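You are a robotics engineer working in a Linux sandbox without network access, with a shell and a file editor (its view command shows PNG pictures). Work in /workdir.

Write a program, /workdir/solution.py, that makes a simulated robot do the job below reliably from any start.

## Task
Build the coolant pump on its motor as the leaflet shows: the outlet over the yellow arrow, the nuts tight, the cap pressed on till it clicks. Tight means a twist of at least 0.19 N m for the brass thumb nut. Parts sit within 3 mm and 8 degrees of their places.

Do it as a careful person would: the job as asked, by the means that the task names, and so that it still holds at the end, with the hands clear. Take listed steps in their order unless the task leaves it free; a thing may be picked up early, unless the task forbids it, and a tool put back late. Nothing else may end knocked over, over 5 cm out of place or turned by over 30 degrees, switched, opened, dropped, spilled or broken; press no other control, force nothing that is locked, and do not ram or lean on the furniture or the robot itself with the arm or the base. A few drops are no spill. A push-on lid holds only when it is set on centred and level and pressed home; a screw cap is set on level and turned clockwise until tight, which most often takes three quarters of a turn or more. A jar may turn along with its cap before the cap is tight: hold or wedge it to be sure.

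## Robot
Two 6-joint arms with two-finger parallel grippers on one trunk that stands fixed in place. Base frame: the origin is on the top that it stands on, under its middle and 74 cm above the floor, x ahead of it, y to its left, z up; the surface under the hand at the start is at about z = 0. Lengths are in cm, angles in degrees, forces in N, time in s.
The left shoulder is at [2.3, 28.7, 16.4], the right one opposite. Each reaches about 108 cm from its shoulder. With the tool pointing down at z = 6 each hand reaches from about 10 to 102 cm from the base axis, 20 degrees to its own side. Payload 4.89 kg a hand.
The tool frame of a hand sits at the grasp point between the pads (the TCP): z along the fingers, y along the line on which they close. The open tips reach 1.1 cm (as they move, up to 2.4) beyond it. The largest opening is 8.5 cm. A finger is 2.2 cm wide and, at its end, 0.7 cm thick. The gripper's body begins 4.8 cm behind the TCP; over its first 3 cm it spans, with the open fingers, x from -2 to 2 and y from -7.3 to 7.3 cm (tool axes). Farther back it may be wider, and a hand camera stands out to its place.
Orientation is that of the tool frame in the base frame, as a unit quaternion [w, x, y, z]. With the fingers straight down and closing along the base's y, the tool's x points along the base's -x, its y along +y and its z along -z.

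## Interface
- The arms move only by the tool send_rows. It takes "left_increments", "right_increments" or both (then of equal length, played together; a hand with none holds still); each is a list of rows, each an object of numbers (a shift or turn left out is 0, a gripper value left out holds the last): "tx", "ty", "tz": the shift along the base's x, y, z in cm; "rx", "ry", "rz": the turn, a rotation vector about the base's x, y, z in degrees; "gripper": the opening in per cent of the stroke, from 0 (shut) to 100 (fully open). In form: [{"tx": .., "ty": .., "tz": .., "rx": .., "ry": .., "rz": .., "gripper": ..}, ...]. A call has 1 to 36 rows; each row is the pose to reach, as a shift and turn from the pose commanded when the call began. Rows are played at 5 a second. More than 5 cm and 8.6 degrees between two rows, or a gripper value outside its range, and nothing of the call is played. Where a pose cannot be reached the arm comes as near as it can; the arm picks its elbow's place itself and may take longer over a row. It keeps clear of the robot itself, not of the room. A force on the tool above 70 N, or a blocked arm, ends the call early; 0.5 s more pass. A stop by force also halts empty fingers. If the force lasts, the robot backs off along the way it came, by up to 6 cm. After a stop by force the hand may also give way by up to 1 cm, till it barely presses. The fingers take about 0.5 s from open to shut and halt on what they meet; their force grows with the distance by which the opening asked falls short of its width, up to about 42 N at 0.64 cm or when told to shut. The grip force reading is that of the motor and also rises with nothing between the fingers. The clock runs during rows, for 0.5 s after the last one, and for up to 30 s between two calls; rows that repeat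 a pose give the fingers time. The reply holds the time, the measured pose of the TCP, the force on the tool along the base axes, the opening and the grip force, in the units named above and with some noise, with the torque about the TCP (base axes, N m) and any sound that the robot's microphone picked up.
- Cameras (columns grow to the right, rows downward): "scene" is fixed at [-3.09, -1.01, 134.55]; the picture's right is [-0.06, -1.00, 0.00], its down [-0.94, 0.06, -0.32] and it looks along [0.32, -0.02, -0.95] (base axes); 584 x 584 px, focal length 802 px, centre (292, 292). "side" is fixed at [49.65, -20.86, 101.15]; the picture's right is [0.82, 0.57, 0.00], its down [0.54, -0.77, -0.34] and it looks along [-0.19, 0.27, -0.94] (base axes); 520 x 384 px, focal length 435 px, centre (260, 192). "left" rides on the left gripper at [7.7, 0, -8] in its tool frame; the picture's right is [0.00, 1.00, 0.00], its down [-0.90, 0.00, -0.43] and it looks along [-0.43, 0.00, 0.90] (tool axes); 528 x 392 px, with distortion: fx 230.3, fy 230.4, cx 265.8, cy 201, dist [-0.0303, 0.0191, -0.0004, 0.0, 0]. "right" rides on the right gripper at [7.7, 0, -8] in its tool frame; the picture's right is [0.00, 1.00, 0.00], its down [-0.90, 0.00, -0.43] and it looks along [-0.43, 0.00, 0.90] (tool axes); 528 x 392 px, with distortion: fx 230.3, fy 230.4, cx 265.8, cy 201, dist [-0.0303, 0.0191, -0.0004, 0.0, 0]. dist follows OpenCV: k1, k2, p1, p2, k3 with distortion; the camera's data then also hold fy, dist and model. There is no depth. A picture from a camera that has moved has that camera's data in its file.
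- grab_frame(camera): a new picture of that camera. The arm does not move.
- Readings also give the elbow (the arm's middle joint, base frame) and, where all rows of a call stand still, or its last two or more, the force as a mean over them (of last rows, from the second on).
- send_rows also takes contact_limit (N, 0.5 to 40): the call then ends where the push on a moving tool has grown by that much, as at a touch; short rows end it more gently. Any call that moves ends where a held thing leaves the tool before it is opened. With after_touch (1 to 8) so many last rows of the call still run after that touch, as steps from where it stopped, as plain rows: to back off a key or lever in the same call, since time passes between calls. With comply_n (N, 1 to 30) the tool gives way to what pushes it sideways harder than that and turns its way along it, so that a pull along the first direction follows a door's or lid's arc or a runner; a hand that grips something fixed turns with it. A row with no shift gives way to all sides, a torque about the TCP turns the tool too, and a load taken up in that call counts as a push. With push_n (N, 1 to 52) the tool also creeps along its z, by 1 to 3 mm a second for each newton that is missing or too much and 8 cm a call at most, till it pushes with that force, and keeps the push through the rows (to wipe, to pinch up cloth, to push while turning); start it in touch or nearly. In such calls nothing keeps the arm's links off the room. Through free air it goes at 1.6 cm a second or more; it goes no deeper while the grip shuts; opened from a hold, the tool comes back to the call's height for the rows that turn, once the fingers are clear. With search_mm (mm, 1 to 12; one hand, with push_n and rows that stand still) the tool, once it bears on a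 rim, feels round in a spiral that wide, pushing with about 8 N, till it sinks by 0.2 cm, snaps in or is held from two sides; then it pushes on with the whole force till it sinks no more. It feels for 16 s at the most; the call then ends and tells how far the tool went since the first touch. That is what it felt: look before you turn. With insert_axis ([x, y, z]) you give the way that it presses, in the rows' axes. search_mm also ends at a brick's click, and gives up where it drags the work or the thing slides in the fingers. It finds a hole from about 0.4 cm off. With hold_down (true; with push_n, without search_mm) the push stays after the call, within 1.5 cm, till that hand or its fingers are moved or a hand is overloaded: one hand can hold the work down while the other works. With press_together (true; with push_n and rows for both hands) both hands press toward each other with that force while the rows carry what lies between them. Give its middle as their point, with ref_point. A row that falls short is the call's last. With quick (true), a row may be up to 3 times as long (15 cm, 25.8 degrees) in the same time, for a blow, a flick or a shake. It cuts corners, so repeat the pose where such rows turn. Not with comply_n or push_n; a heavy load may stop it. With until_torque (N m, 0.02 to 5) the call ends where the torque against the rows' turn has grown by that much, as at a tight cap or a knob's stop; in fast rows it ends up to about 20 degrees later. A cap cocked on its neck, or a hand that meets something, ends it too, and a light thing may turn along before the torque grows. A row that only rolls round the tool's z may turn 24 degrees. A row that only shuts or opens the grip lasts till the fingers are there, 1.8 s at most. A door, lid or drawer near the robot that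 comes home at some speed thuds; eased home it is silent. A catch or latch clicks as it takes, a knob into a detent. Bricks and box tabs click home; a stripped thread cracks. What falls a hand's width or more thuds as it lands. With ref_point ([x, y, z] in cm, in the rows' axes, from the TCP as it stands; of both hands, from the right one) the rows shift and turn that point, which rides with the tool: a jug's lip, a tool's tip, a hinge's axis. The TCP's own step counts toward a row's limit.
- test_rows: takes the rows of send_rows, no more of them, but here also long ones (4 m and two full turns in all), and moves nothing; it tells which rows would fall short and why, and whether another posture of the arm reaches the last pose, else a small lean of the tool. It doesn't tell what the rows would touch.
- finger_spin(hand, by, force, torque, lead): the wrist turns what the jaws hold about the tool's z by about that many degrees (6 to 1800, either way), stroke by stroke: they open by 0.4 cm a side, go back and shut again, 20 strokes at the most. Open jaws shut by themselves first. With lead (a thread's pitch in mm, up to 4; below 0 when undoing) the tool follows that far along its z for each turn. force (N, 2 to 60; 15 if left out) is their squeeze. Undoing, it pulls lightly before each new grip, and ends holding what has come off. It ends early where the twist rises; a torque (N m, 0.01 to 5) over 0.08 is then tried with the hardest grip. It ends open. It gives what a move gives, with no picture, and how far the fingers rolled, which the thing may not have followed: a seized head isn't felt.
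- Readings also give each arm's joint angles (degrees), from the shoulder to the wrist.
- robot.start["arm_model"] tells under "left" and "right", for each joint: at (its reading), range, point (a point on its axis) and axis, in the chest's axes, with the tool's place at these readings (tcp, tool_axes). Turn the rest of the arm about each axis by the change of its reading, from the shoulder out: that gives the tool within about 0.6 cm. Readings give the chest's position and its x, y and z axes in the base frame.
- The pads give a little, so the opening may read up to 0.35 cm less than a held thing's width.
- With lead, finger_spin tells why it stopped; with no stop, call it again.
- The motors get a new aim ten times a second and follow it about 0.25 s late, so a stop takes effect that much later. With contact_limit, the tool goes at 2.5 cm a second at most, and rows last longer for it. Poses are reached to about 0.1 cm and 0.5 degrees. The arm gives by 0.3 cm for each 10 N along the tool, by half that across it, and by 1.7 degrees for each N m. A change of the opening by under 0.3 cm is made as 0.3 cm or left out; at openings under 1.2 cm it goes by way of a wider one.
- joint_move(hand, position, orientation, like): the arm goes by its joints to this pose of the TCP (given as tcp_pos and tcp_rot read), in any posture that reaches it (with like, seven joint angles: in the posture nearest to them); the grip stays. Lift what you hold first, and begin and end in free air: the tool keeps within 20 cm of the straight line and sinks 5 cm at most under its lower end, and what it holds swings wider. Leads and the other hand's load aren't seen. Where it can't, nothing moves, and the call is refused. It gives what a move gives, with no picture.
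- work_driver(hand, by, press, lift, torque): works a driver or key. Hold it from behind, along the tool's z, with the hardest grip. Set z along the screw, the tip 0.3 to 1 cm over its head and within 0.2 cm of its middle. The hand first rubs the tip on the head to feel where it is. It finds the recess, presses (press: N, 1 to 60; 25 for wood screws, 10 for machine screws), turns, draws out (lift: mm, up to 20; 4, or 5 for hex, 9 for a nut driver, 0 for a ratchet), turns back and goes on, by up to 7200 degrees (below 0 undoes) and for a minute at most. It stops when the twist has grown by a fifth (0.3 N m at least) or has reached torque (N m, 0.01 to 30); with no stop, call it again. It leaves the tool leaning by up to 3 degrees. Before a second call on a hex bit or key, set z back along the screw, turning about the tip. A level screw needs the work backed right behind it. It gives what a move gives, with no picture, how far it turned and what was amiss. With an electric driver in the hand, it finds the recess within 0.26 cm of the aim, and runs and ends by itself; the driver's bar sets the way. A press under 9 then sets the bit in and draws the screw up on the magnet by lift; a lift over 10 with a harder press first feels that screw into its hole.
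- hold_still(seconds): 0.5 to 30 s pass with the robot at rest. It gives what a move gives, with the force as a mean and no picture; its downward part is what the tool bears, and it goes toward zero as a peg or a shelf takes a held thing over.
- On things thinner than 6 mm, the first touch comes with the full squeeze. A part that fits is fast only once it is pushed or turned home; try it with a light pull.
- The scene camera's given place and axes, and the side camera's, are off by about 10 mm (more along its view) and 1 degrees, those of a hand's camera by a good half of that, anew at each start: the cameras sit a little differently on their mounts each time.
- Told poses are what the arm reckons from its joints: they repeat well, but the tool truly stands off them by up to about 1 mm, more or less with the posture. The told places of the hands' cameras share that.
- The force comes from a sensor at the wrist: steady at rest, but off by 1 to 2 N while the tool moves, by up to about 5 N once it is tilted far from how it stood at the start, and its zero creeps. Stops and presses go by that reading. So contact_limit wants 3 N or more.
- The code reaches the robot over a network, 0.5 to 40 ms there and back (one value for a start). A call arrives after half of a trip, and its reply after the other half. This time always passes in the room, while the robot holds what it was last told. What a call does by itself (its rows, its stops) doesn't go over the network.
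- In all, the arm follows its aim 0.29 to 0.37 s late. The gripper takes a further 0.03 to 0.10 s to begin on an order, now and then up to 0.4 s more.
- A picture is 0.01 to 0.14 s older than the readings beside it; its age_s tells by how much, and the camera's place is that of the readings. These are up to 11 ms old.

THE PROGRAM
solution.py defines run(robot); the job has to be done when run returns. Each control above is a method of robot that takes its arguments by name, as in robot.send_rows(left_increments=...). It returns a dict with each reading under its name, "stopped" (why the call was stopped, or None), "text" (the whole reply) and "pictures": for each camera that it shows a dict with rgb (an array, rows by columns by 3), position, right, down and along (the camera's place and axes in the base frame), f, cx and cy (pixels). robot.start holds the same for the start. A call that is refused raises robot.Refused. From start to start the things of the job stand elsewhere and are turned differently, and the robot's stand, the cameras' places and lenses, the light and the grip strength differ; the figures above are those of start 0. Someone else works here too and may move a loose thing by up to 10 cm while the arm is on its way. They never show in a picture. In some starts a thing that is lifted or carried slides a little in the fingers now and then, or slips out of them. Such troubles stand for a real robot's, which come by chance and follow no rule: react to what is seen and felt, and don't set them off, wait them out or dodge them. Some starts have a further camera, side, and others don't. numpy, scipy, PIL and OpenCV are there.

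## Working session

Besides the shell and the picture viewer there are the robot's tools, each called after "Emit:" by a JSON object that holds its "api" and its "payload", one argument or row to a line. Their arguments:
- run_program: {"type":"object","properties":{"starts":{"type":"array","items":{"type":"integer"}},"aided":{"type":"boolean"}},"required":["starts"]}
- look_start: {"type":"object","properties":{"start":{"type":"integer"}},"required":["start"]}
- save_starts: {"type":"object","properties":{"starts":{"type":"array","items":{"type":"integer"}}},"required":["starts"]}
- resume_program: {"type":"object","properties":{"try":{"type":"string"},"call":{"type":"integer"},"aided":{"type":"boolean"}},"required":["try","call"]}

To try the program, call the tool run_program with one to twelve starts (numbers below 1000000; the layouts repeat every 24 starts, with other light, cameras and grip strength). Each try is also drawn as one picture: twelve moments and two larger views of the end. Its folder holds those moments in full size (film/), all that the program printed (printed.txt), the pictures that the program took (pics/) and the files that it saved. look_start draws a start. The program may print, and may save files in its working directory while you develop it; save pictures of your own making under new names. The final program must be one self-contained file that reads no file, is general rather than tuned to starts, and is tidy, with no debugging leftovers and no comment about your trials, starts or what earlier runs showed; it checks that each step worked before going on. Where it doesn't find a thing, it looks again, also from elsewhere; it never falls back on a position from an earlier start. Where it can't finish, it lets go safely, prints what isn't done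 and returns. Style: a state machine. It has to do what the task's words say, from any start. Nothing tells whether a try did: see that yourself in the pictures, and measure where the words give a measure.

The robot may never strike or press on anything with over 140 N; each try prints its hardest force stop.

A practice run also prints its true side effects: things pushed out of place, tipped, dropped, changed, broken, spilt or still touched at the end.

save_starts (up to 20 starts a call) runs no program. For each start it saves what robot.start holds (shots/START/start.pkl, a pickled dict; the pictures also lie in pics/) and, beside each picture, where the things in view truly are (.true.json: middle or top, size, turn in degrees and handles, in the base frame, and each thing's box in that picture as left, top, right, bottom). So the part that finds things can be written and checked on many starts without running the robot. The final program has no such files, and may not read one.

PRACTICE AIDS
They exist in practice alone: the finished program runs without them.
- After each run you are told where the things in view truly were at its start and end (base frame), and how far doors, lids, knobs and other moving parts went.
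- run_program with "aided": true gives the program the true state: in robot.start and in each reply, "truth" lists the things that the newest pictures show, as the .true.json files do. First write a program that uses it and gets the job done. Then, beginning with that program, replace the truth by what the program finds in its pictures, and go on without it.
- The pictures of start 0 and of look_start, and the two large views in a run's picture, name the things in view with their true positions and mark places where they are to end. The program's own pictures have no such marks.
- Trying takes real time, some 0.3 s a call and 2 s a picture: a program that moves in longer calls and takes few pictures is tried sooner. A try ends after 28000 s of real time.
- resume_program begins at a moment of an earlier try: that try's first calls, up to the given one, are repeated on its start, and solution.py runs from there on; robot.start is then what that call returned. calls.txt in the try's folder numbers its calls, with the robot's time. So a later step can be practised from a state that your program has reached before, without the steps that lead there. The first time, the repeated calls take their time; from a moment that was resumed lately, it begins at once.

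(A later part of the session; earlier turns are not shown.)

View /workdir/tmp/o.png

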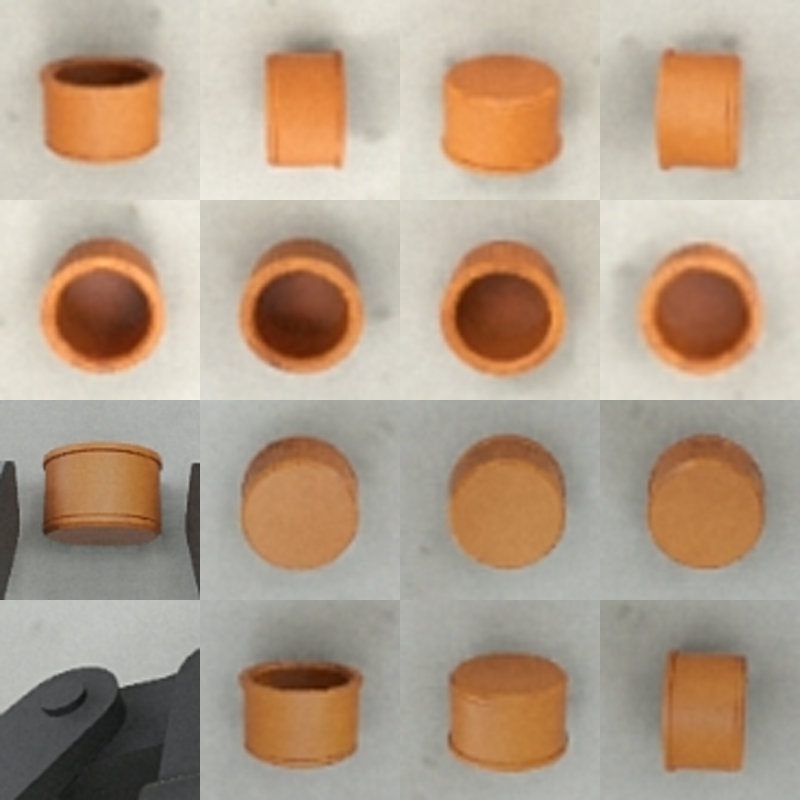

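```bash
cd /workdir && wc -l src/*.py dev/*.py && cat dev/build.sh && cat solution.py && cat src/a_geometry.py
```

```text
   203 src/a_geometry.py
   285 src/b_motion.py
   215 src/c_pictures.py
   186 src/d_shapes.py
   197 src/e_finding.py
   208 src/f_table.py
   644 src/g_job.py
   105 dev/devrun.py
     5 dev/ed.py
    36 dev/exp1.py
    44 dev/exp2.py
    26 dev/geo.py
    16 dev/kin.py
    13 dev/layouts.py
    61 dev/offline.py
  1938 dev/pump.py
    91 dev/shape.py
    46 dev/xlib.py
    51 dev/ylib.py
    23 dev/zlib_.py
  4393 total
#!/bin/sh
cat /workdir/src/[a-z]_*.py > /workdir/dev/pump.py
import sys; sys.path.insert(0,'/workdir/dev')
import devrun,exp2
def run(robot): devrun.run(robot,body=exp2.body)
"""Builds the coolant pump on its motor, in the order of the leaflet.

The hand cameras survey the table and are calibrated on those pictures. Every part is
measured again just before it is gripped, in the fingers, and where it has been put. One hand
holds the motor while the other tightens the nuts. Lengths are in cm, angles in degrees.
"""
import itertools
from contextlib import suppress
from dataclasses import dataclass, field, replace
from functools import cached_property, reduce

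import cv2
import numpy as np
from scipy import ndimage
from scipy.optimize import least_squares
from scipy.sparse.csgraph import dijkstra
from scipy.spatial import ConvexHull
from scipy.spatial.transform import Rotation


class Setback(Exception):
    """A step did not work; the state machine decides how to go on."""


# ---------------------------------------------------------------- geometry

UP = np.array([0., 0., 1.])
norm = np.linalg.norm


def turn(axis, angle):
    return Rotation.from_euler(axis, angle, degrees=True).as_matrix()


def spin(vector):
    return Rotation.from_rotvec(vector, degrees=True).as_matrix()


def between(start, end):
    """Rotation vector that takes one orientation to another."""
    return Rotation.from_matrix(end @ start.T).as_rotvec(degrees=True)


def polar(radius, angle, z=0.):
    return np.array([radius * np.cos(np.radians(angle)), radius * np.sin(np.radians(angle)), z])


def heading(vector):
    return np.degrees(np.arctan2(vector[1], vector[0]))


def at_height(point, z):
    return np.array([point[0], point[1], z])


def pointing(yaw, pitch=0.):
    """Tool orientation: fingers down, pitched toward yaw, closing across that direction."""
    return turn('z', yaw) @ turn('y', -pitch) @ np.diag([-1., 1., -1.])


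def slant(rot):
    """Angle between a frame's z and the vertical, from 0 to 180."""
    return np.degrees(np.arccos(np.clip(rot[2, 2], -1, 1)))


def corners(xs, ys, zs):
    return np.array(list(itertools.product(xs, ys, zs)), float)


def drum(centre, radius, low, high):
    return np.array([at_height(centre, z) + polar(radius * 1.02, a)
                     for a in range(0, 360, 24) for z in (low, high)])


class Solid:
    """Convex hull of some points, held as the planes that bound it."""
    BEVELS = np.array([d for d in itertools.product((-1., 0., 1.), repeat=3) if any(d)])

    def __init__(self, points):
        self.points = np.asarray(points, float)
        normals = np.vstack([ConvexHull(self.points).equations[:, :3], self.BEVELS])
        normals = np.unique((normals / norm(normals, axis=1, keepdims=True)).round(4), axis=0)
        self.normals, self.offsets = normals.T, (self.points @ normals.T).max(0)
        self.low, self.high = self.points.min(0), self.points.max(0)

    def distance(self, points):
        """A lower bound of the distance of each point."""
        result = np.maximum(self.low - points, points - self.high).max(-1)
        near = result < 12
        result[near] = (points[near] @ self.normals - self.offsets).max(-1)
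        return result

    def hides(self, points, eye):
        """Which points are inside it or behind it, seen from the eye."""
        start, end = points @ self.normals - self.offsets, eye @ self.normals - self.offsets
        share = start / np.where(start == end, 1e-9, start - end)
        enter = np.where(start > 0, np.where(end > 0, 2., share), 0.).max(-1)
        leave = np.where((end > 0) & (start <= 0), share, 1.).min(-1)
        return enter < leave


# ---------------------------------------------------------------- the robot's shape

STROKE, TIP_BALL = 8.5, 0.7
POST = [Solid(drum((0, 0), 5.3, 0, 5.2)),
        Solid(corners((-6, 7.9), (-2.6, 2.6), (7.3, 10.2))),
        Solid(drum((-9, 0), 3.6, 7.3, 11.5)),
        Solid(np.vstack([corners((-3, 2.6), (-2, 2), (5,)), corners((-24, -17), (-2, 2), (110,))]))]


def finger_reach(width):
    """How far the finger tips stand beyond the TCP at an opening."""
    return np.sqrt(5.7 ** 2 - (width / 2 - 0.6) ** 2) - 3.27


def hand_balls(width):
    """Gripper and camera as balls (x, y, z, radius) in the tool frame."""
    tip, half = finger_reach(width), width / 2
    balls = [(0, 0, -6.8, 2.6), (0, 0, -11, 4.1), (0, 0, -15, 4.1), (0, 0, -19.5, 4.3),
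             (8.3, 0, -9.5, 2.1), (-4, 0, -10.5, 2.6)]
    for side in (-1, 1):
        balls += [(x, side * (half + 0.4), tip - back, TIP_BALL) for x in (-0.55, 0.55)
                  for back in (0.65, 2)]
        balls += [(0, side * (half + 1.1), tip - 3.9, 1.5), (0, side * (half + 2.6), tip - 5.6, 1.7),
                  (0, side * (4.9 + 0.1 * width), -7.5, 1.7)]
    return np.array(balls, float)


class Arm:
    """Kinematics of one arm in its elbow-up posture; side is +1 for left, -1 for right."""
    LOW = np.array([-160, -85, 12, -55, 15, -168])
    HIGH = np.array([160, 105, 158, 260, 165, 168])

    def __init__(self, side, base):
        self.side, self.base = side, base

    def chain(self, joints):
        """Link points, TCP and tool axes for rows of joint angles."""
        j1, j2, j3, j4, j5, j6 = np.radians(np.atleast_2d(joints)).T[..., None]
        out = np.hstack([np.cos(j1), -self.side * np.sin(j1), 0 * j1])
        across = self.side * np.cross(out, UP)

        def slope(angle):
            return np.sin(angle) * out + np.cos(angle) * UP

        bend = j2 + j3 - j4 + np.pi / 2
        shoulder = self.base + 13.8 * across
        elbow = shoulder + 42.5 * slope(j2)
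        wrist1 = elbow - 13.1 * across + 39.2 * slope(j2 + j3)
        wrist2 = wrist1 + 12.7 * across
        wrist3 = wrist2 + 10 * slope(bend)
        z = np.cos(j5) * across + np.sin(j5) * slope(bend + np.pi / 2)
        x = -np.cos(j6) * slope(bend) + self.side * np.sin(j6) * np.cross(z, slope(bend))
        links = [(self.base + 0 * out, shoulder + 1.5 * across, 6.2, 3), (shoulder, elbow, 5.6, 9),
                 (elbow + 1.5 * across, elbow - 11 * across, 6., 3),
                 (elbow - 13.1 * across, wrist1, 4.5, 9), (wrist1 - 2 * across, wrist2, 4.5, 4),
                 (wrist2 - 2 * slope(bend), wrist3, 4.4, 3), (wrist3 - 2 * z, wrist3, 4.4, 1)]
        return links, wrist3 + 24.2 * z, np.stack([x, np.cross(z, x), z], -1)

    def pose(self, joints):
        _, pos, rot = self.chain(joints)
        return pos[0], rot[0]

    def solve(self, pos, rot):
        """Joint angles for a pose of the TCP, or None."""
        z = rot[:, 2]
        wrist = pos - 24.2 * z - self.base
        if norm(wrist[:2]) < 16.5:
            return None
        yaw = np.arctan2(wrist[1], wrist[0]) + self.side * np.arcsin(13.4 / norm(wrist[:2]))
        out = np.array([np.cos(yaw), np.sin(yaw), 0])
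        bend = np.arctan2(-z[2], z @ out)
        link = np.sin(bend) * out + np.cos(bend) * UP
        reach, rise = (wrist - 10 * link) @ out, (wrist - 10 * link)[2]
        cosine = (reach ** 2 + rise ** 2 - 42.5 ** 2 - 39.2 ** 2) / (2 * 42.5 * 39.2)
        if abs(cosine) > 1:
            return None
        j3 = np.arccos(cosine)
        j2 = np.arctan2(reach, rise) - np.arctan2(39.2 * np.sin(j3), 42.5 + 39.2 * cosine)
        j5 = np.arccos(np.clip(self.side * np.cross(out, UP) @ z, -1, 1))
        j6 = np.arctan2(self.side * np.cross(link, rot[:, 0]) @ z, -link @ rot[:, 0])
        joints = np.degrees([-self.side * yaw, j2, j3, j2 + j3 - bend + np.pi / 2, j5, j6])
        return joints if np.all((joints >= self.LOW) & (joints <= self.HIGH)) else None

    def balls(self, joints, tool):
        """Centres and radii of the balls that cover the arm, from the shoulder to the tool."""
        links, pos, rot = self.chain(joints)
        centres = [a[:, None] + (b - a)[:, None] * np.linspace(0, 1, n)[:, None]
                   for a, b, _, n in links]
        centres.append(pos[:, None] + tool[:, :3] @ rot.transpose(0, 2, 1))
        radii = [np.full(n, radius) for _, _, radius, n in links] + [tool[:, 3]]
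        return np.concatenate(centres, 1), np.concatenate(radii)


UPPER_ARM, FOREARM, WRIST = slice(0, 12), slice(15, 22), slice(24, None)
HAND = slice(32, None)


def gaps(centres, radii, others, other_radii):
    """Least gap between two sets of balls, for each posture."""
    squares = ((centres ** 2).sum(-1)[..., None] + (others ** 2).sum(-1)[:, None]
               - 2 * centres @ others.transpose(0, 2, 1))
    return (np.sqrt(np.maximum(squares, 0)) - radii[:, None] - other_radii).min((1, 2))
```

```bash
cd /workdir && cat src/b_motion.py
```

```text
# ---------------------------------------------------------------- motion

class Hand:
    """One arm with its gripper and camera; keeps track of the pose that was commanded."""
    PARKED = np.array([90., -12., 35., 23., 90., 0.])
    KEYS = ('tx', 'ty', 'tz', 'rx', 'ry', 'rz')
    GIVE = 0.03             # how far the arm yields along the tool for each newton

    def __init__(self, cell, name, side):
        self.cell, self.name, self.side = cell, name, side
        start = cell.reply
        base = np.add(start['chest position'], start['arm_model'][name]['point'][0])
        self.arm = Arm(side, base)
        self.column = np.array([[at_height(base, 3), at_height(base, 10)]]), np.array([7.6, 6.4])
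        self.aim = self.pose
        self.shut = False
        self.load = np.zeros((0, 4))
        self.mount = Mount(start['pictures'][name], *self.pose)

    def reading(self, key):
        return np.array(self.cell.reply[f'{self.name}_{key}'], float)

    @property
    def pose(self):
        return self.reading('tcp_pos'), Rotation.from_quat(
            np.roll(self.reading('tcp_rot'), -1)).as_matrix()

    @property
    def joints(self):
        return np.delete(self.reading('joint angles'), 2)

    @property
    def width(self):
        return float(self.reading('gripper_width'))

    @property
    def other(self):
        return next(hand for hand in self.cell.hands if hand is not self)

    def balls(self, joints=None, width=None):
        tool = np.vstack([hand_balls(self.width if width is None else width), self.load])
        return self.arm.balls(self.joints if joints is None else joints, tool)

    def rows(self, poses):
        """Poses as rows, with turns that run on past half a circle."""
        rows, last = [], np.zeros(3)
        for pos, rot in poses:
            twist = between(self.aim[1], rot)
            other_way = twist * (1 - 360 / max(norm(twist), 1e-9))
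            last = min(twist, other_way, key=lambda vector: norm(vector - last))
            rows.append(dict(zip(self.KEYS, np.r_[pos - self.aim[0], last].tolist())))
        return rows

    def send(self, rows, width=None, **options):
        """Plays rows. Returns whether a touch or twist that was asked for ended them."""
        if width is not None:
            rows[0]['gripper'] = float(np.clip(100 * width / STROKE, 0, 100))
        pos, rot = self.aim
        shift, twist = np.reshape([rows[-1].get(key, 0.) for key in self.KEYS], (2, 3))
        reply = self.cell.call('send_rows', **{self.name + '_increments': rows}, **options)
        stopped = reply['stopped'] or ''
        self.shut = self.shut if width is None else width == 0
        self.aim = pos + shift, spin(twist) @ rot
        if 'torque' in stopped:
            self.cell.call('hold_still', seconds=0.5)
        if "row's line" in stopped:
            self.aim = pos + shift * ((self.pose[0] - pos) @ shift) / (shift @ shift), self.aim[1]
        elif stopped:
            self.aim = self.pose
        if stopped and 'asked' not in stopped:
            raise Setback(stopped)
        if norm(self.aim[0] - self.pose[0]) > 0.7 or norm(between(self.aim[1], self.pose[1])) > 3:
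            self.aim = self.pose
            raise Setback(f'the {self.name} arm fell short')
        return bool(stopped)

    def play(self, poses, width=None):
        """Passes through poses that lie a row apart, in as few calls as may be."""
        while poses:
            turns = [norm(between(self.aim[1], rot)) for _, rot in poses[:36]]
            count = next((i for i, angle in enumerate(turns) if angle > 160), len(turns))
            self.send(self.rows(poses[:count]), width)
            poses, width = poses[count:], None

    def line(self, pos, rot=None, step=4., width=None, **options):
        """Moves the TCP along a straight line."""
        start, axes = self.aim
        twist = between(axes, axes if rot is None else rot)
        count = int(min(36, max(norm(pos - start) / step, norm(twist) / 8) + 1))
        poses = [(start + (pos - start) * t, spin(twist * t) @ axes)
                 for t in np.arange(1, count + 1) / count]
        return self.send(self.rows(poses), width, **options)

    def rise(self, distance, step=3.):
        self.line(self.aim[0] + distance * UP, step=step)

    def settle(self, pos):
        """Goes to a point in free air and takes out what the arm misses it by."""
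        self.line(pos, step=2.)
        for _ in range(2):
            miss = pos - self.pose[0]
            if norm(miss[:2]) < 0.035:
                break
            self.line(self.aim[0] + miss)

    def lower(self, z, limit=6.):
        """Descends gently to a height. Returns whether it touched something."""
        return self.line(at_height(self.aim[0], z), step=0.3, contact_limit=limit)

    def push(self, force):
        """Presses along the tool's z."""
        self.cell.call('send_rows', **{self.name + '_increments': [{}] * 5}, push_n=force)
        pos, rot = self.pose
        self.aim = pos - self.GIVE * (self.reading('ft_force') @ rot[:, 2]) * rot[:, 2], rot

    def set_width(self, width):
        self.send([{}], width)

    def roll_rows(self, angle, lead=0.):
        """Rows that roll the tool clockwise about its z and follow a thread's lead."""
        axis = self.aim[1][:, 2]
        return [dict(zip(self.KEYS, np.r_[axis * lead * part / 360, axis * part].tolist()))
                for part in np.linspace(0, angle, int(abs(angle) // 23.5) + 2)[1:]]

    def swing_rows(self, angle, depth, step=8.):
        """Rows that turn the tool clockwise about the vertical through a point on its z."""
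        pos, rot = self.aim
        turns = [turn('z', -part) for part in np.linspace(0, angle, int(abs(angle) // step) + 2)[1:]]
        return self.rows([(pos + depth * (rot - part @ rot)[:, 2], part @ rot) for part in turns])

    def roll_to(self, joint):
        """Rolls the tool until the last joint has this angle."""
        self.send(self.roll_rows(self.side * (self.joints[5] - joint)))

    def sweep(self, path):
        """Poses, a row apart, along a path of joint angles."""
        poses = []
        for start, end in zip(path, path[1:]):
            for count in itertools.count(int(np.abs(end - start).max() // 10 + 1)):
                _, pos, rot = self.arm.chain(np.linspace(start, end, count + 1))
                turns = Rotation.from_matrix(rot[1:] @ rot[:-1].transpose(0, 2, 1)).magnitude()
                if norm(np.diff(pos, axis=0), axis=1).max() < 4.5 and turns.max() < np.radians(8):
                    break
            poses += zip(pos[1:], rot[1:])
        return poses

    def accepts(self, poses):
        """Whether the robot itself finds these poses in reach, one after the other."""
        picks = np.unique(np.linspace(0, len(poses) - 1, 30).round().astype(int))
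        try:
            reply = self.cell.robot.test_rows(
                **{self.name + '_increments': self.rows([poses[i] for i in picks])})
        except self.cell.robot.Refused:
            return True
        return 'fall short' not in reply['text']

    def travel(self, pos, rot, width=None):
        """Goes to a pose by a way that keeps clear of everything that is known."""
        goal = self.arm.solve(pos, rot)
        if goal is None:
            raise Setback(f'the {self.name} hand cannot reach {pos.round()}')
        widest = max(self.width, width or 0)
        rolled = np.r_[self.joints[:5], np.clip(goal[5] - goal[0] + self.joints[0], -165, 165)]
        if abs(rolled[5] - self.joints[5]) > 50 and self.cell.clearance(
                self, np.linspace(self.joints, rolled, 24)).min() > 2.5:
            self.roll_to(rolled[5])
        for path in itertools.islice(self.cell.routes(self, goal, widest), 5):
            poses = [self.pose] + self.sweep(path)[:-1] + [(pos, rot)]
            if self.accepts(poses):
                return self.play(poses, width)
        raise Setback(f'no clear way for the {self.name} hand to {pos.round()}')

    def parked(self):
        """The upright posture, with the shoulder turned away from the table."""
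        joints = self.PARKED.copy()
        joints[5] = np.clip(self.joints[5] + joints[0] - self.joints[0], -150, 150)
        return joints

    def park(self):
        if np.abs(self.joints - self.PARKED)[:5].max() > 5:
            self.travel(*self.arm.pose(self.parked()))

    def reaches(self, pose, margin):
        joints = self.arm.solve(*pose)
        return joints is not None and self.cell.clearance(self, joints)[0] > margin

    def look(self):
        picture = self.cell.robot.grab_frame(camera=self.name)['pictures'][self.name]
        arms = [hand.balls() for hand in (self, self.other)]
        centres = np.vstack([arms[0][0][0, :HAND.start], arms[1][0][0],
                             self.column[0][0], self.other.column[0][0]])
        radii = np.r_[arms[0][1][:HAND.start], arms[1][1], self.column[1], self.other.column[1]]
        return View(picture, self.mount, self.pose[0], self.width, (centres, radii))


class Cell:
    """The robot among the things on its table."""

    def __init__(self, robot):
        self.robot, self.reply = robot, robot.start
        self.hands = [Hand(self, 'left', 1), Hand(self, 'right', -1)]
        self.solids = {}
        self.clicked = False
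        self.random = np.random.default_rng(0)

    def call(self, control, **arguments):
        try:
            self.reply = getattr(self.robot, control)(**arguments)
        except self.robot.Refused as refusal:
            raise Setback(str(refusal)) from None
        self.clicked |= any(sound in str(self.reply.get('heard')) for sound in ('snap', 'click'))
        return self.reply

    def clearance(self, hand, joints, width=None, ignore=(), other=None):
        """Least gap to anything for each posture; other is the other arm's posture.

        ignore names solids that do not count; 'finger tips' lets those come down on the table.
        """
        centres, radii = hand.balls(joints, width)
        wrist, tool = (centres[:, WRIST], radii[WRIST]), (centres[:, HAND], radii[HAND])
        least = [gaps(*wrist, centres[:, UPPER_ARM], radii[UPPER_ARM]) - 0.8,
                 gaps(*tool, centres[:, FOREARM], radii[FOREARM]),
                 gaps(*wrist, *hand.column) - 0.8,
                 gaps(centres, radii, *hand.other.column) - 1,
                 gaps(centres, radii, *hand.other.balls(other)) - 1]
        counted = radii > TIP_BALL if 'finger tips' in ignore else radii > 0
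        least.append((centres[..., 2] - radii)[:, counted].min(1))
        solids = POST + [solid for key, group in self.solids.items() if key not in ignore
                         for solid in group]
        least += [(solid.distance(centres) - radii).min(1) for solid in solids]
        return np.min(least, 0)

    def routes(self, hand, goal, width):
        """Yields clear paths of joint angles, the roomiest kind first."""
        start = hand.joints
        ends = np.array([start, goal])
        nodes = np.vstack([ends, self.waypoints(hand, start, goal)])
        room = self.clearance(hand, nodes, width)
        weights = np.array([1.2, 1.2, 0.8, 0.3, 0.6, 0.6])

        def needed(joints, margin):
            apart = norm((joints[:, None] - ends)[..., :5], axis=-1)
            return np.minimum(margin, (room[:2] - 0.25 + 0.06 * apart).min(1))

        for margin in (3., 1.5, 0.5, -0.3):
            cost = norm((nodes[:, None] - nodes) * weights, axis=-1) + 5
            tight = room < needed(nodes, margin)
            cost[tight], cost[:, tight] = np.inf, np.inf
            clear = set()
            for _ in range(150):
                _, before = dijkstra(cost, indices=0, return_predecessors=True)
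                if before[1] < 0:
                    break
                order = [1]
                while order[0]:
                    order.insert(0, before[order[0]])
                for a, b in zip(order, order[1:]):
                    if (a, b) not in clear:
                        count = int(np.abs(nodes[a] - nodes[b]).max() / 1.5) + 2
                        joints = np.linspace(nodes[a], nodes[b], count)
                        if (self.clearance(hand, joints, width) < needed(joints, margin)).any():
                            break
                        clear.add((a, b))
                else:
                    yield nodes[order]
                cost[a, b] = np.inf

    def waypoints(self, hand, start, goal):
        """Postures above and behind both ends of a move, and some scattered between them."""
        nodes = []
        for joints, twin in ((start, goal), (goal, start)):
            pos, rot = hand.arm.pose(joints)
            for shift in (5 * UP, 12 * UP, 22 * UP, -8 * rot[:, 2], 10 * UP - 12 * rot[:, 2]):
                raised = hand.arm.solve(pos + shift, rot)
                if raised is not None:
                    nodes += [raised, np.r_[raised[:5], twin[5]]]
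        for _ in range(70):
            joints = start + (goal - start) * self.random.uniform(0, 1, 1)
            stray = self.random.normal([0, -8, -15], [22, 18, 22])
            joints += np.r_[stray, stray[1] + stray[2], 0, self.random.normal(0, 25)]
            if np.all((joints > Arm.LOW) & (joints < Arm.HIGH)):
                nodes.append(joints)
        return np.array(nodes).reshape(-1, 6)
```

```bash
cd /workdir && cat src/c_pictures.py src/d_shapes.py
```

```text
# ---------------------------------------------------------------- pictures

COLOURS = {'light': ((-0.07, 0.07), (-0.09, 0.09), (-0.5, 1)),
           'dark': ((-0.12, 0.12), (-0.15, 0.15), (-9, -0.4)),
           'yellow': ((-0.08, 0.25), (0.33, 9), (-0.9, 1)),
           'brass': ((-0.02, 0.19), (0.08, 0.75), (-1.3, 1)),
           'orange': ((0.24, 9), (0.15, 9), (-2, 1)),
           'red': ((0.2, 9), (-0.3, 0.36), (-2.5, 0.2)),
           'green': ((-9, -0.17), (0.03, 9), (-2.5, 0.2)),
           'blue': ((-0.35, -0.04), (-0.45, -0.07), (-1.5, -0.1))}


def picture_axes(picture):
    axes = np.array([picture['right'], picture['down'], picture['along']], float).T
    return Rotation.from_matrix(axes).as_matrix()


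class Mount:
    """Where a camera sits on its hand: as told, plus an error that is found from pictures."""

    def __init__(self, picture, tcp, rot):
        self.place = (np.array(picture['position']) - tcp) @ rot
        self.axes = rot.T @ picture_axes(picture)
        self.error = np.zeros(6)
        self.tint = np.zeros(3)


def finger_solids(width):
    """What the fingers hide, in the tool frame."""
    tip, half = finger_reach(width), width / 2
    solids = []
    for side in (-1, 1):
        pad = corners((-1.2, 1.2), (half - 0.05, half + 1.1), (tip - 4, tip + 0.08))
        joint = corners((-1.5, 1.5), (half - 0.2, half + 2.4), (tip - 4.2,))
        link = corners((-2, 2), (half - 0.7, half + 4.4), (tip - 4.6, tip - 6.5))
        root = corners((-2, 2), (0.5, 7.4), (-8,))
        solids += [Solid(points * [1, side, 1])
                   for points in (pad, np.vstack([pad[2::4] - 0.3 * UP, joint]),
                                  np.vstack([link, root]))]
    return solids


class View:
    """A picture of a hand camera, with the pose of the hand that took it."""

    def __init__(self, picture, mount, tcp, width, arms):
        self.rgb = np.ascontiguousarray(picture['rgb'])
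        self.smooth = cv2.GaussianBlur(self.rgb.astype(np.float32), (0, 0), 0.55)
        self.logs = np.log(self.smooth + 4)
        self.mount, self.tcp, self.width, self.arms = mount, tcp, width, arms
        self.rot = picture_axes(picture) @ mount.axes.T
        self.focal = np.array([picture['f'], picture.get('fy', picture['f'])])
        self.centre = np.array([picture['cx'], picture['cy']]) - 0.5
        self.dist = np.array(picture.get('dist', np.zeros(5)), float)
        self.size = np.array(self.rgb.shape[1::-1])
        self.fingers = finger_solids(width)

    @property
    def eye(self):
        return self.tcp + self.rot @ (self.mount.place + self.mount.error[:3])

    @property
    def axes(self):
        return self.rot @ self.mount.axes @ spin(self.mount.error[3:])

    def project(self, points):
        local = (points - self.eye) @ self.axes
        flat = np.clip(local[..., :2] / np.maximum(local[..., 2:], 1e-3), -3, 3)
        k1, k2, p1, p2, k3 = self.dist
        r2 = (flat ** 2).sum(-1, keepdims=True)
        gain = 1 + r2 * (k1 + r2 * (k2 + r2 * k3)) + 2 * (flat @ [p2, p1])[..., None]
        return (flat * gain + r2 * [p2, p1]) * self.focal + self.centre

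    def bearings(self, pixels):
        """Unit rays of pixels in the camera's own frame."""
        flat = ((np.asarray(pixels, float) - self.centre) / self.focal).reshape(-1, 1, 2)
        flat = cv2.undistortPoints(flat, np.eye(3), self.dist).reshape(-1, 2)
        rays = np.c_[flat, np.ones(len(flat))]
        return rays / norm(rays, axis=1, keepdims=True)

    def on_plane(self, pixels, z):
        rays = self.bearings(pixels) @ self.axes.T
        return self.eye + rays * (z - self.eye[2]) / np.minimum(rays[:, 2:], -0.05)

    def inside(self, pixels):
        return np.all((pixels > 3) & (pixels < self.size - 4), -1)

    def sees(self, points, screens):
        """Which points are in the picture and hidden neither by the robot nor by a screen."""
        eye = self.eye
        seen = self.inside(self.project(points))
        for screen in [*screens, *POST]:
            seen &= ~screen.hides(points, eye)
        for finger in self.fingers:
            seen &= ~finger.hides((points - self.tcp) @ self.rot, (eye - self.tcp) @ self.rot)
        rays, (centres, radii) = (points - eye)[:, None], self.arms
        share = np.clip((rays * (centres - eye)).sum(-1) / (rays ** 2).sum(-1), 0, 1)
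        return seen & (norm(eye + share[..., None] * rays - centres, axis=-1) > radii).all(1)

    def table_logs(self):
        """Colour of the table: of the brighter half of what the robot leaves free."""
        logs = self.logs[~self.robot_mask][::7]
        low, high = np.percentile(logs[:, 1], [55, 92])
        return np.median(logs[(logs[:, 1] >= low) & (logs[:, 1] <= high)], 0)

    @cached_property
    def tones(self):
        """Per pixel: redness, yellowness and brightness, as logarithms against the table's."""
        logs = self.logs - np.float32(self.mount.tint + self.table_logs()[1])
        return logs @ np.float32([[1, 0, 0], [-1, 1, 1], [0, -1, 0]])

    def share(self, colour):
        """Per pixel, from 0 to 1: how well it fits one of the COLOURS."""
        low, high = np.float32(COLOURS[colour]).T
        depth = np.minimum(self.tones - low, high - self.tones) / np.float32([0.07, 0.09, 0.2])
        return np.clip(depth + 0.5, 0, 1).prod(-1)

    @cached_property
    def robot_mask(self):
        """The pixels that show the fingers, the arms or the post."""
        mask = np.zeros(self.rgb.shape[:2], np.uint8)
        outlines = [self.tcp + solid.points @ self.rot.T for solid in self.fingers]
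        shell = Solid.BEVELS / norm(Solid.BEVELS, axis=1, keepdims=True)
        outlines += [centre + 1.1 * radius * shell for centre, radius in zip(*self.arms)]
        for points in outlines + [solid.points for solid in POST]:
            self.paint(mask, points)
        return cv2.dilate(mask, np.ones((5, 5), np.uint8)) > 0

    def paint(self, mask, points):
        """Marks the pixels that the convex hull of some points covers."""
        depth = (points - self.eye) @ self.axes[:, 2] - 2
        front, back = depth > 0, depth <= 0
        if front.any():
            share = (depth[front, None] / (depth[front, None] - depth[back]))[..., None]
            cuts = points[front, None] + share * (points[back] - points[front, None])
            local = (np.vstack([points[front], cuts.reshape(-1, 3)]) - self.eye) @ self.axes
            pixels = local[:, :2] / local[:, 2:] * self.focal + self.centre
            cv2.fillConvexPoly(mask, cv2.convexHull(pixels.round().astype(np.int32)), 1)


def match_features(views):
    """Pairs of rays (view, ray, view, ray) to the same bit of texture."""
    sift = cv2.SIFT_create(900, contrastThreshold=0.012, enable_precise_upscale=True)
    found = []
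    for view in views:
        grey = cv2.cvtColor(view.rgb, cv2.COLOR_RGB2GRAY)
        keys, traits = sift.detectAndCompute(grey, (~view.robot_mask).astype(np.uint8))
        found.append((view.bearings([key.pt for key in keys]), traits) if len(keys) > 5 else None)
    pairs = []
    for a, b in itertools.combinations([i for i, item in enumerate(found) if item], 2):
        for best, second in cv2.BFMatcher().knnMatch(found[a][1], found[b][1], 2):
            if best.distance < 0.8 * second.distance:
                pairs.append((a, *found[a][0][best.queryIdx], b, *found[b][0][best.trainIdx]))
    return np.reshape(pairs, (-1, 2, 4))


def triangulate(views, pairs):
    """Where pairs of rays meet, by how many pixels they miss, and pixels per cm of height."""
    index = pairs[..., 0].astype(int)
    eyes = np.array([view.eye for view in views])[index]
    rays = np.einsum('nkij,nkj->nki', np.array([view.axes for view in views])[index], pairs[..., 1:])
    normal = np.cross(rays[:, 0], rays[:, 1])
    sine = norm(normal, axis=1) + 1e-9
    base = eyes[:, 1] - eyes[:, 0]
    ranges = (np.cross(base[:, None], rays[:, ::-1]) * normal[:, None]).sum(-1) / sine[:, None] ** 2
    scale = views[0].focal[0] / np.clip(norm(ranges, axis=1), 20, 150) * (ranges.min(1) > 10)
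    miss = (base * normal).sum(1) / sine * scale + 99 * (scale == 0)
    return (eyes + ranges[..., None] * rays).mean(1), miss, sine * scale


def calibrate(views):
    """Corrects the cameras' mounts so that the views agree. Returns the points seen twice."""
    pairs = match_features(views)
    mounts = list(dict.fromkeys(view.mount for view in views))

    def residuals(errors, chosen):
        for mount, error in zip(mounts, errors.reshape(-1, 6)):
            mount.error = error
        return np.r_[triangulate(views, chosen)[1], errors * np.tile([1, 1, 8, 1, 1, 1], len(mounts))]

    for gate in (12., 4., 1.5, 1.):
        points, miss, sharpness = triangulate(views, pairs)
        good = pairs[(np.abs(miss) < gate) & (sharpness > 0.4) & (points[:, 2] > -8)]
        errors = np.concatenate([mount.error for mount in mounts])
        residuals(least_squares(residuals, errors, args=(good,), loss='soft_l1',
                                f_scale=gate / 4).x, good)
    for mount in mounts:
        table = np.array([view.table_logs() for view in views if view.mount is mount])
        mount.tint = np.median(table - table[:, 1:2], 0)
    points, miss, sharpness = triangulate(views, pairs)
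    return points[(np.abs(miss) < 0.8) & (sharpness > 0.8)]


def find_leaflet(points):
    """Solids for the leaflet, which leans back by 30 degrees, and for the wall behind it."""
    points = points[(points[:, 2] > 2) & (points[:, 2] < 27) & (norm(points, axis=1) < 120)]

    def on_sheet(yaw):
        feet = points @ polar(1, yaw, -np.tan(np.radians(30)))
        close = np.abs(feet[:, None] - feet) < 0.6
        best = close[close.sum(1).argmax()]
        return best.sum(), yaw, np.median(feet[best]), best

    count, yaw, foot, chosen = max(map(on_sheet, range(-90, 91)), key=lambda item: item[0])
    if count < 30:
        raise Setback('the leaflet was not found')
    left, right = np.percentile(points[chosen] @ polar(1, yaw + 90), [1, 99])
    ends = min(right - 40.5, left - 2.5), max(left + 40.5, right + 2.5)
    frame, back = turn('z', yaw).T, foot + 19.5
    sheet = np.vstack([corners((foot - 0.7, back), ends, (0,)),
                       corners((foot + 14.6, foot + 16.2), ends, (27,))])
    wall = corners((back + 1, back + 40), (-120, 120), (0, 150))
    return Solid(sheet @ frame), Solid(wall @ frame)


# ---------------------------------------------------------------- shapes of the things

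def tube(inner, outer, low, high, colour=None, at=(0., 0.)):
    return at_height(at, 0), inner, outer, low, high, colour


def slab(outline, low, high, colour=None, yaw=0.):
    """A convex prism; its outline runs counter-clockwise."""
    return np.array([(x, y, 0.) for x, y in outline]) @ turn('z', yaw).T, low, high, colour


def bar(start, end, half):
    return (start, -half), (end, -half), (end, half), (start, half)


class Shape:
    """Upright tubes and slabs, with the origin at the foot.

    The first tube is the main one. rests are the tilts at which it can lie after a fall.
    """

    def __init__(self, tubes, slabs=(), lone=False, rests=()):
        self.tubes, self.slabs, self.lone, self.rests = list(tubes), list(slabs), lone, (0, *rests)
        self.blocks = [Solid(np.vstack([0.98 * outline + 0.02 * outline.mean(0) + z * UP
                                        for z in (low, high - 0.02)]))
                       for outline, low, high, _ in slabs]
        self.hulls = [drum(at, outer, low, high) for at, _, outer, low, high, _ in tubes]
        self.hulls += [block.points for block in self.blocks]
        self.height = max(hull[:, 2].max() for hull in self.hulls)
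        self.radius = max(norm(hull[:, :2], axis=1).max() for hull in self.hulls)
        self.round = not slabs and not any(at.any() for at, *_ in tubes)
        rims, feet, spots = [], [], []
        for at, inner, outer, low, high, colour in tubes:
            rims += self.circle(at, outer, high) + self.circle(at, inner, high)
            feet += self.circle(at, outer, low) + self.circle(at, inner, low)
            for share, (z, normal) in itertools.product(
                    (0.3, 0.7) if outer - inner > 1 else (0.5,), ((high, UP), (low, -UP))):
                ring = self.circle(at, inner + share * (outer - inner), z)[::3]
                spots += [(point, normal, colour) for point, _ in ring]
            for z in np.linspace(low, high, int(high - low) + 3)[1:-1]:
                spots += [(point, np.cross(way, UP), colour)
                          for point, way in self.circle(at, outer, z)[::2]]
        for outline, _, high, colour in slabs:
            for a, b in zip(outline, np.roll(outline, -1, 0)):
                count = int(np.clip(3 * norm(b - a), 3, 20))
                points = a + (b - a) * (np.arange(count)[:, None] + 0.5) / count + high * UP
                rims += [(point, (b - a) / norm(b - a)) for point in points]
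                middle = outline.mean(0) + high * UP
                spots += [(0.6 * point + 0.4 * middle, UP, colour) for point in points]
        self.rims, self.edges = np.array(rims), np.array(rims + feet)
        self.spots = [np.array(column) for column in zip(*(spot for spot in spots if spot[2]))]

    @staticmethod
    def circle(at, radius, z):
        count = int(np.clip(26 * radius, 12, 60)) if radius else 0
        return [(at + polar(radius, a, z), polar(1, a + 90))
                for a in np.linspace(0, 360, count, endpoint=False)]

    def hides(self, points, eye):
        """Which points it hides from an eye; all in its own frame."""
        rays = eye - points
        hidden = np.zeros(len(points), bool)
        climb = np.where(np.abs(rays[:, 2]) < 1e-6, 1e-6, rays[:, 2])
        for at, inner, outer, low, high, _ in self.tubes:
            ends = np.sort([(z - points[:, 2]) / climb for z in (low + 0.02, high - 0.02)], 0)
            first, last = np.maximum(ends[0], 0), np.minimum(ends[1], 1)
            flat, drift = (points - at)[:, :2], rays[:, :2]
            nearest = np.clip(-(flat * drift).sum(1) / ((drift ** 2).sum(1) + 1e-9), first, last)
            least, *outmost = (norm(flat + t[:, None] * drift, axis=1)
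                               for t in (nearest, first, last))
            hidden |= (first < last) & (least < outer - 0.02) & (
                np.maximum(*outmost) > (inner + 0.02 if inner else -1))
        for block in self.blocks:
            hidden |= block.hides(points, eye)
        return hidden

    def outline(self, eye):
        """Points and tangents of the edges and flanks that an eye sees."""
        edges = [self.edges]
        for at, _, outer, low, high, _ in self.tubes:
            away = (eye - at)[:2]
            half = np.degrees(np.arccos(min(1., outer / max(norm(away), 1e-6))))
            heights = np.linspace(low, high, int(min(5 * (high - low), 14)) + 2)[1:-1]
            edges += [[(at + polar(outer, heading(away) + sign * half, z), UP)]
                      for sign in (-1, 1) for z in heights]
        edges = np.vstack(edges)
        return edges[~self.hides(edges[:, 0], eye)].transpose(1, 0, 2)

    def swatches(self, eye):
        """Points of the coloured faces that look toward an eye, and their colours."""
        points, normals, colours = self.spots
        rays = eye - points
        seen = ((rays * normals).sum(1) > 0.55 * norm(rays, axis=1)) & ~self.hides(points, eye)
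        return points[seen], colours[seen]


LUGS = (60, 180, 300)
STUDS = [polar(4.5, angle) for angle in LUGS]
MOTOR = Shape(
    [tube(1.83, 3.1, 11.6, 12.5, 'light'), tube(0, 4.2, 0, 8.8), tube(1.83, 2.9, 8.8, 11.6)]
    + [tube(0, 0.29, 12.5, 17.8, at=stud) for stud in STUDS],
    [slab(bar(2.9, 5.27, 0.77), 11.6, 12.5, 'light', angle) for angle in LUGS]
    + [slab(((4.4, -1.09), (6.04, 0), (4.4, 1.09)), 11.3, 11.48, 'yellow'),
       slab(bar(3, 4.45, 0.52), 11.3, 11.48, 'yellow')])
REAR = Shape([tube(1.46, 2.9, 3, 3.52, 'light'), tube(2.21, 2.4, 3.52, 4.1),
              tube(1.46, 1.71, 0, 3), tube(0.5, 0.78, 0.3, 0.92), tube(0, 1.71, 0, 0.3)],
             rests=(68, 180))
SPINDLE = Shape([tube(0, 0.4, 0, 5.6, 'light')], rests=(90,))
RING = Shape([tube(0.46, 0.92, 0, 0.5, 'dark')], lone=True, rests=(90,))
IMPELLER = Shape([tube(0.44, 2.1, 2.05, 2.19, 'green'), tube(0.44, 0.8, 2.19, 3),
                  tube(0.44, 1.32, 0, 2.05)], lone=True, rests=(69, 148, 180))
SEAL = Shape([tube(2.44, 2.83, 0.14, 0.26, 'red')], lone=True)
FRONT = Shape([tube(0.7, 2.86, 0, 2.6, 'dark'), tube(0.76, 1.07, 2.6, 4.6, 'dark')]
              + [tube(0.34, 0.766, 0, 2.6, 'dark', stud) for stud in STUDS],
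              [slab(bar(3.5, 4.8, 0.81), 0.6, 1.5, 'yellow'), slab(bar(4.8, 6.3, 0.7), 0.6, 1.5)])
NUT = Shape([tube(0.3, 1.2, 0.5, 1.5, 'brass'), tube(0.3, 0.7, 0, 0.5)], lone=True,
            rests=(45, 90, 180))
STRAINER = Shape([tube(0.6, 1.03, 1.28, 2.1, 'brass'), tube(0, 0.62, 0, 2.1)], lone=True,
                 rests=(72, 90, 180))
CAP = Shape([tube(0, 1.4, 0, 1.75, 'orange')], lone=True, rests=(90, 180))
BOARD = Shape([tube(0.4, 0.9, 0.45, 2.1, at=(-4, 0)), tube(0.75, 1.1, 0.45, 1.2, at=(-8.3, 0))],
              [slab(bar(-11, 11, 4), 0, 0.45, 'blue')])
HOLDERS = (BOARD.hulls[:2] + [drum((0.5, y), 0.55, 0.45, 1.9) for y in (-2.1, 2.1)]
           + [corners((x - 0.25, x + 0.25), (-3.3, 3.3), (0.45, 1.4)) for x in (5.2, 8.8)])


def assembly(pieces):
    """One shape made of others, each with its foot at some point."""
    return Shape([(at + at_height(foot, 0), inner, outer, low + foot[2], high + foot[2], colour)
                  for shape, foot in pieces for at, inner, outer, low, high, colour in shape.tubes],
                 [(outline + at_height(foot, 0), low + foot[2], high + foot[2], colour)
                  for shape, foot in pieces for outline, low, high, colour in shape.slabs])


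@dataclass(eq=False)
class Thing:
    """A shape at a pose."""
    shape: Shape
    pos: np.ndarray
    rot: np.ndarray = field(default_factory=lambda: np.eye(3))

    @property
    def yaw(self):
        return heading(self.rot[:, 0])

    @property
    def tilt(self):
        return slant(self.rot)

    @property
    def middle(self):
        return self.point(self.shape.height / 2 * UP)

    def point(self, local):
        return self.pos + local @ self.rot.T

    def local(self, point):
        return (point - self.pos) @ self.rot

    def hides(self, points, eye):
        return self.shape.hides(self.local(points), self.local(eye))

    def hull(self):
        return self.point(np.vstack(self.shape.hulls))

    def seen_from(self, pos, rot):
        """The same thing, in the frame of a tool at this pose."""
        return Thing(self.shape, (self.pos - pos) @ rot, rot.T @ self.rot)

    def carried(self, pos, rot):
        """Where a thing that is given in the tool's frame is, with the tool at this pose."""
        return Thing(self.shape, pos + rot @ self.pos, rot @ self.rot)

    def tool_for(self, pos, rot):
        """The pose of the tool that brings a thing, given in the tool's frame, to this pose."""
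        return pos - rot @ self.rot.T @ self.pos, rot @ self.rot.T


def resting(shape, tilt):
    """A shape that rests on the floor at a tilt, with its middle over the origin."""
    thing = Thing(shape, 0 * UP, turn('y', tilt))
    if tilt:
        thing.pos = -at_height(thing.middle, thing.hull()[:, 2].min())
    return thing
```

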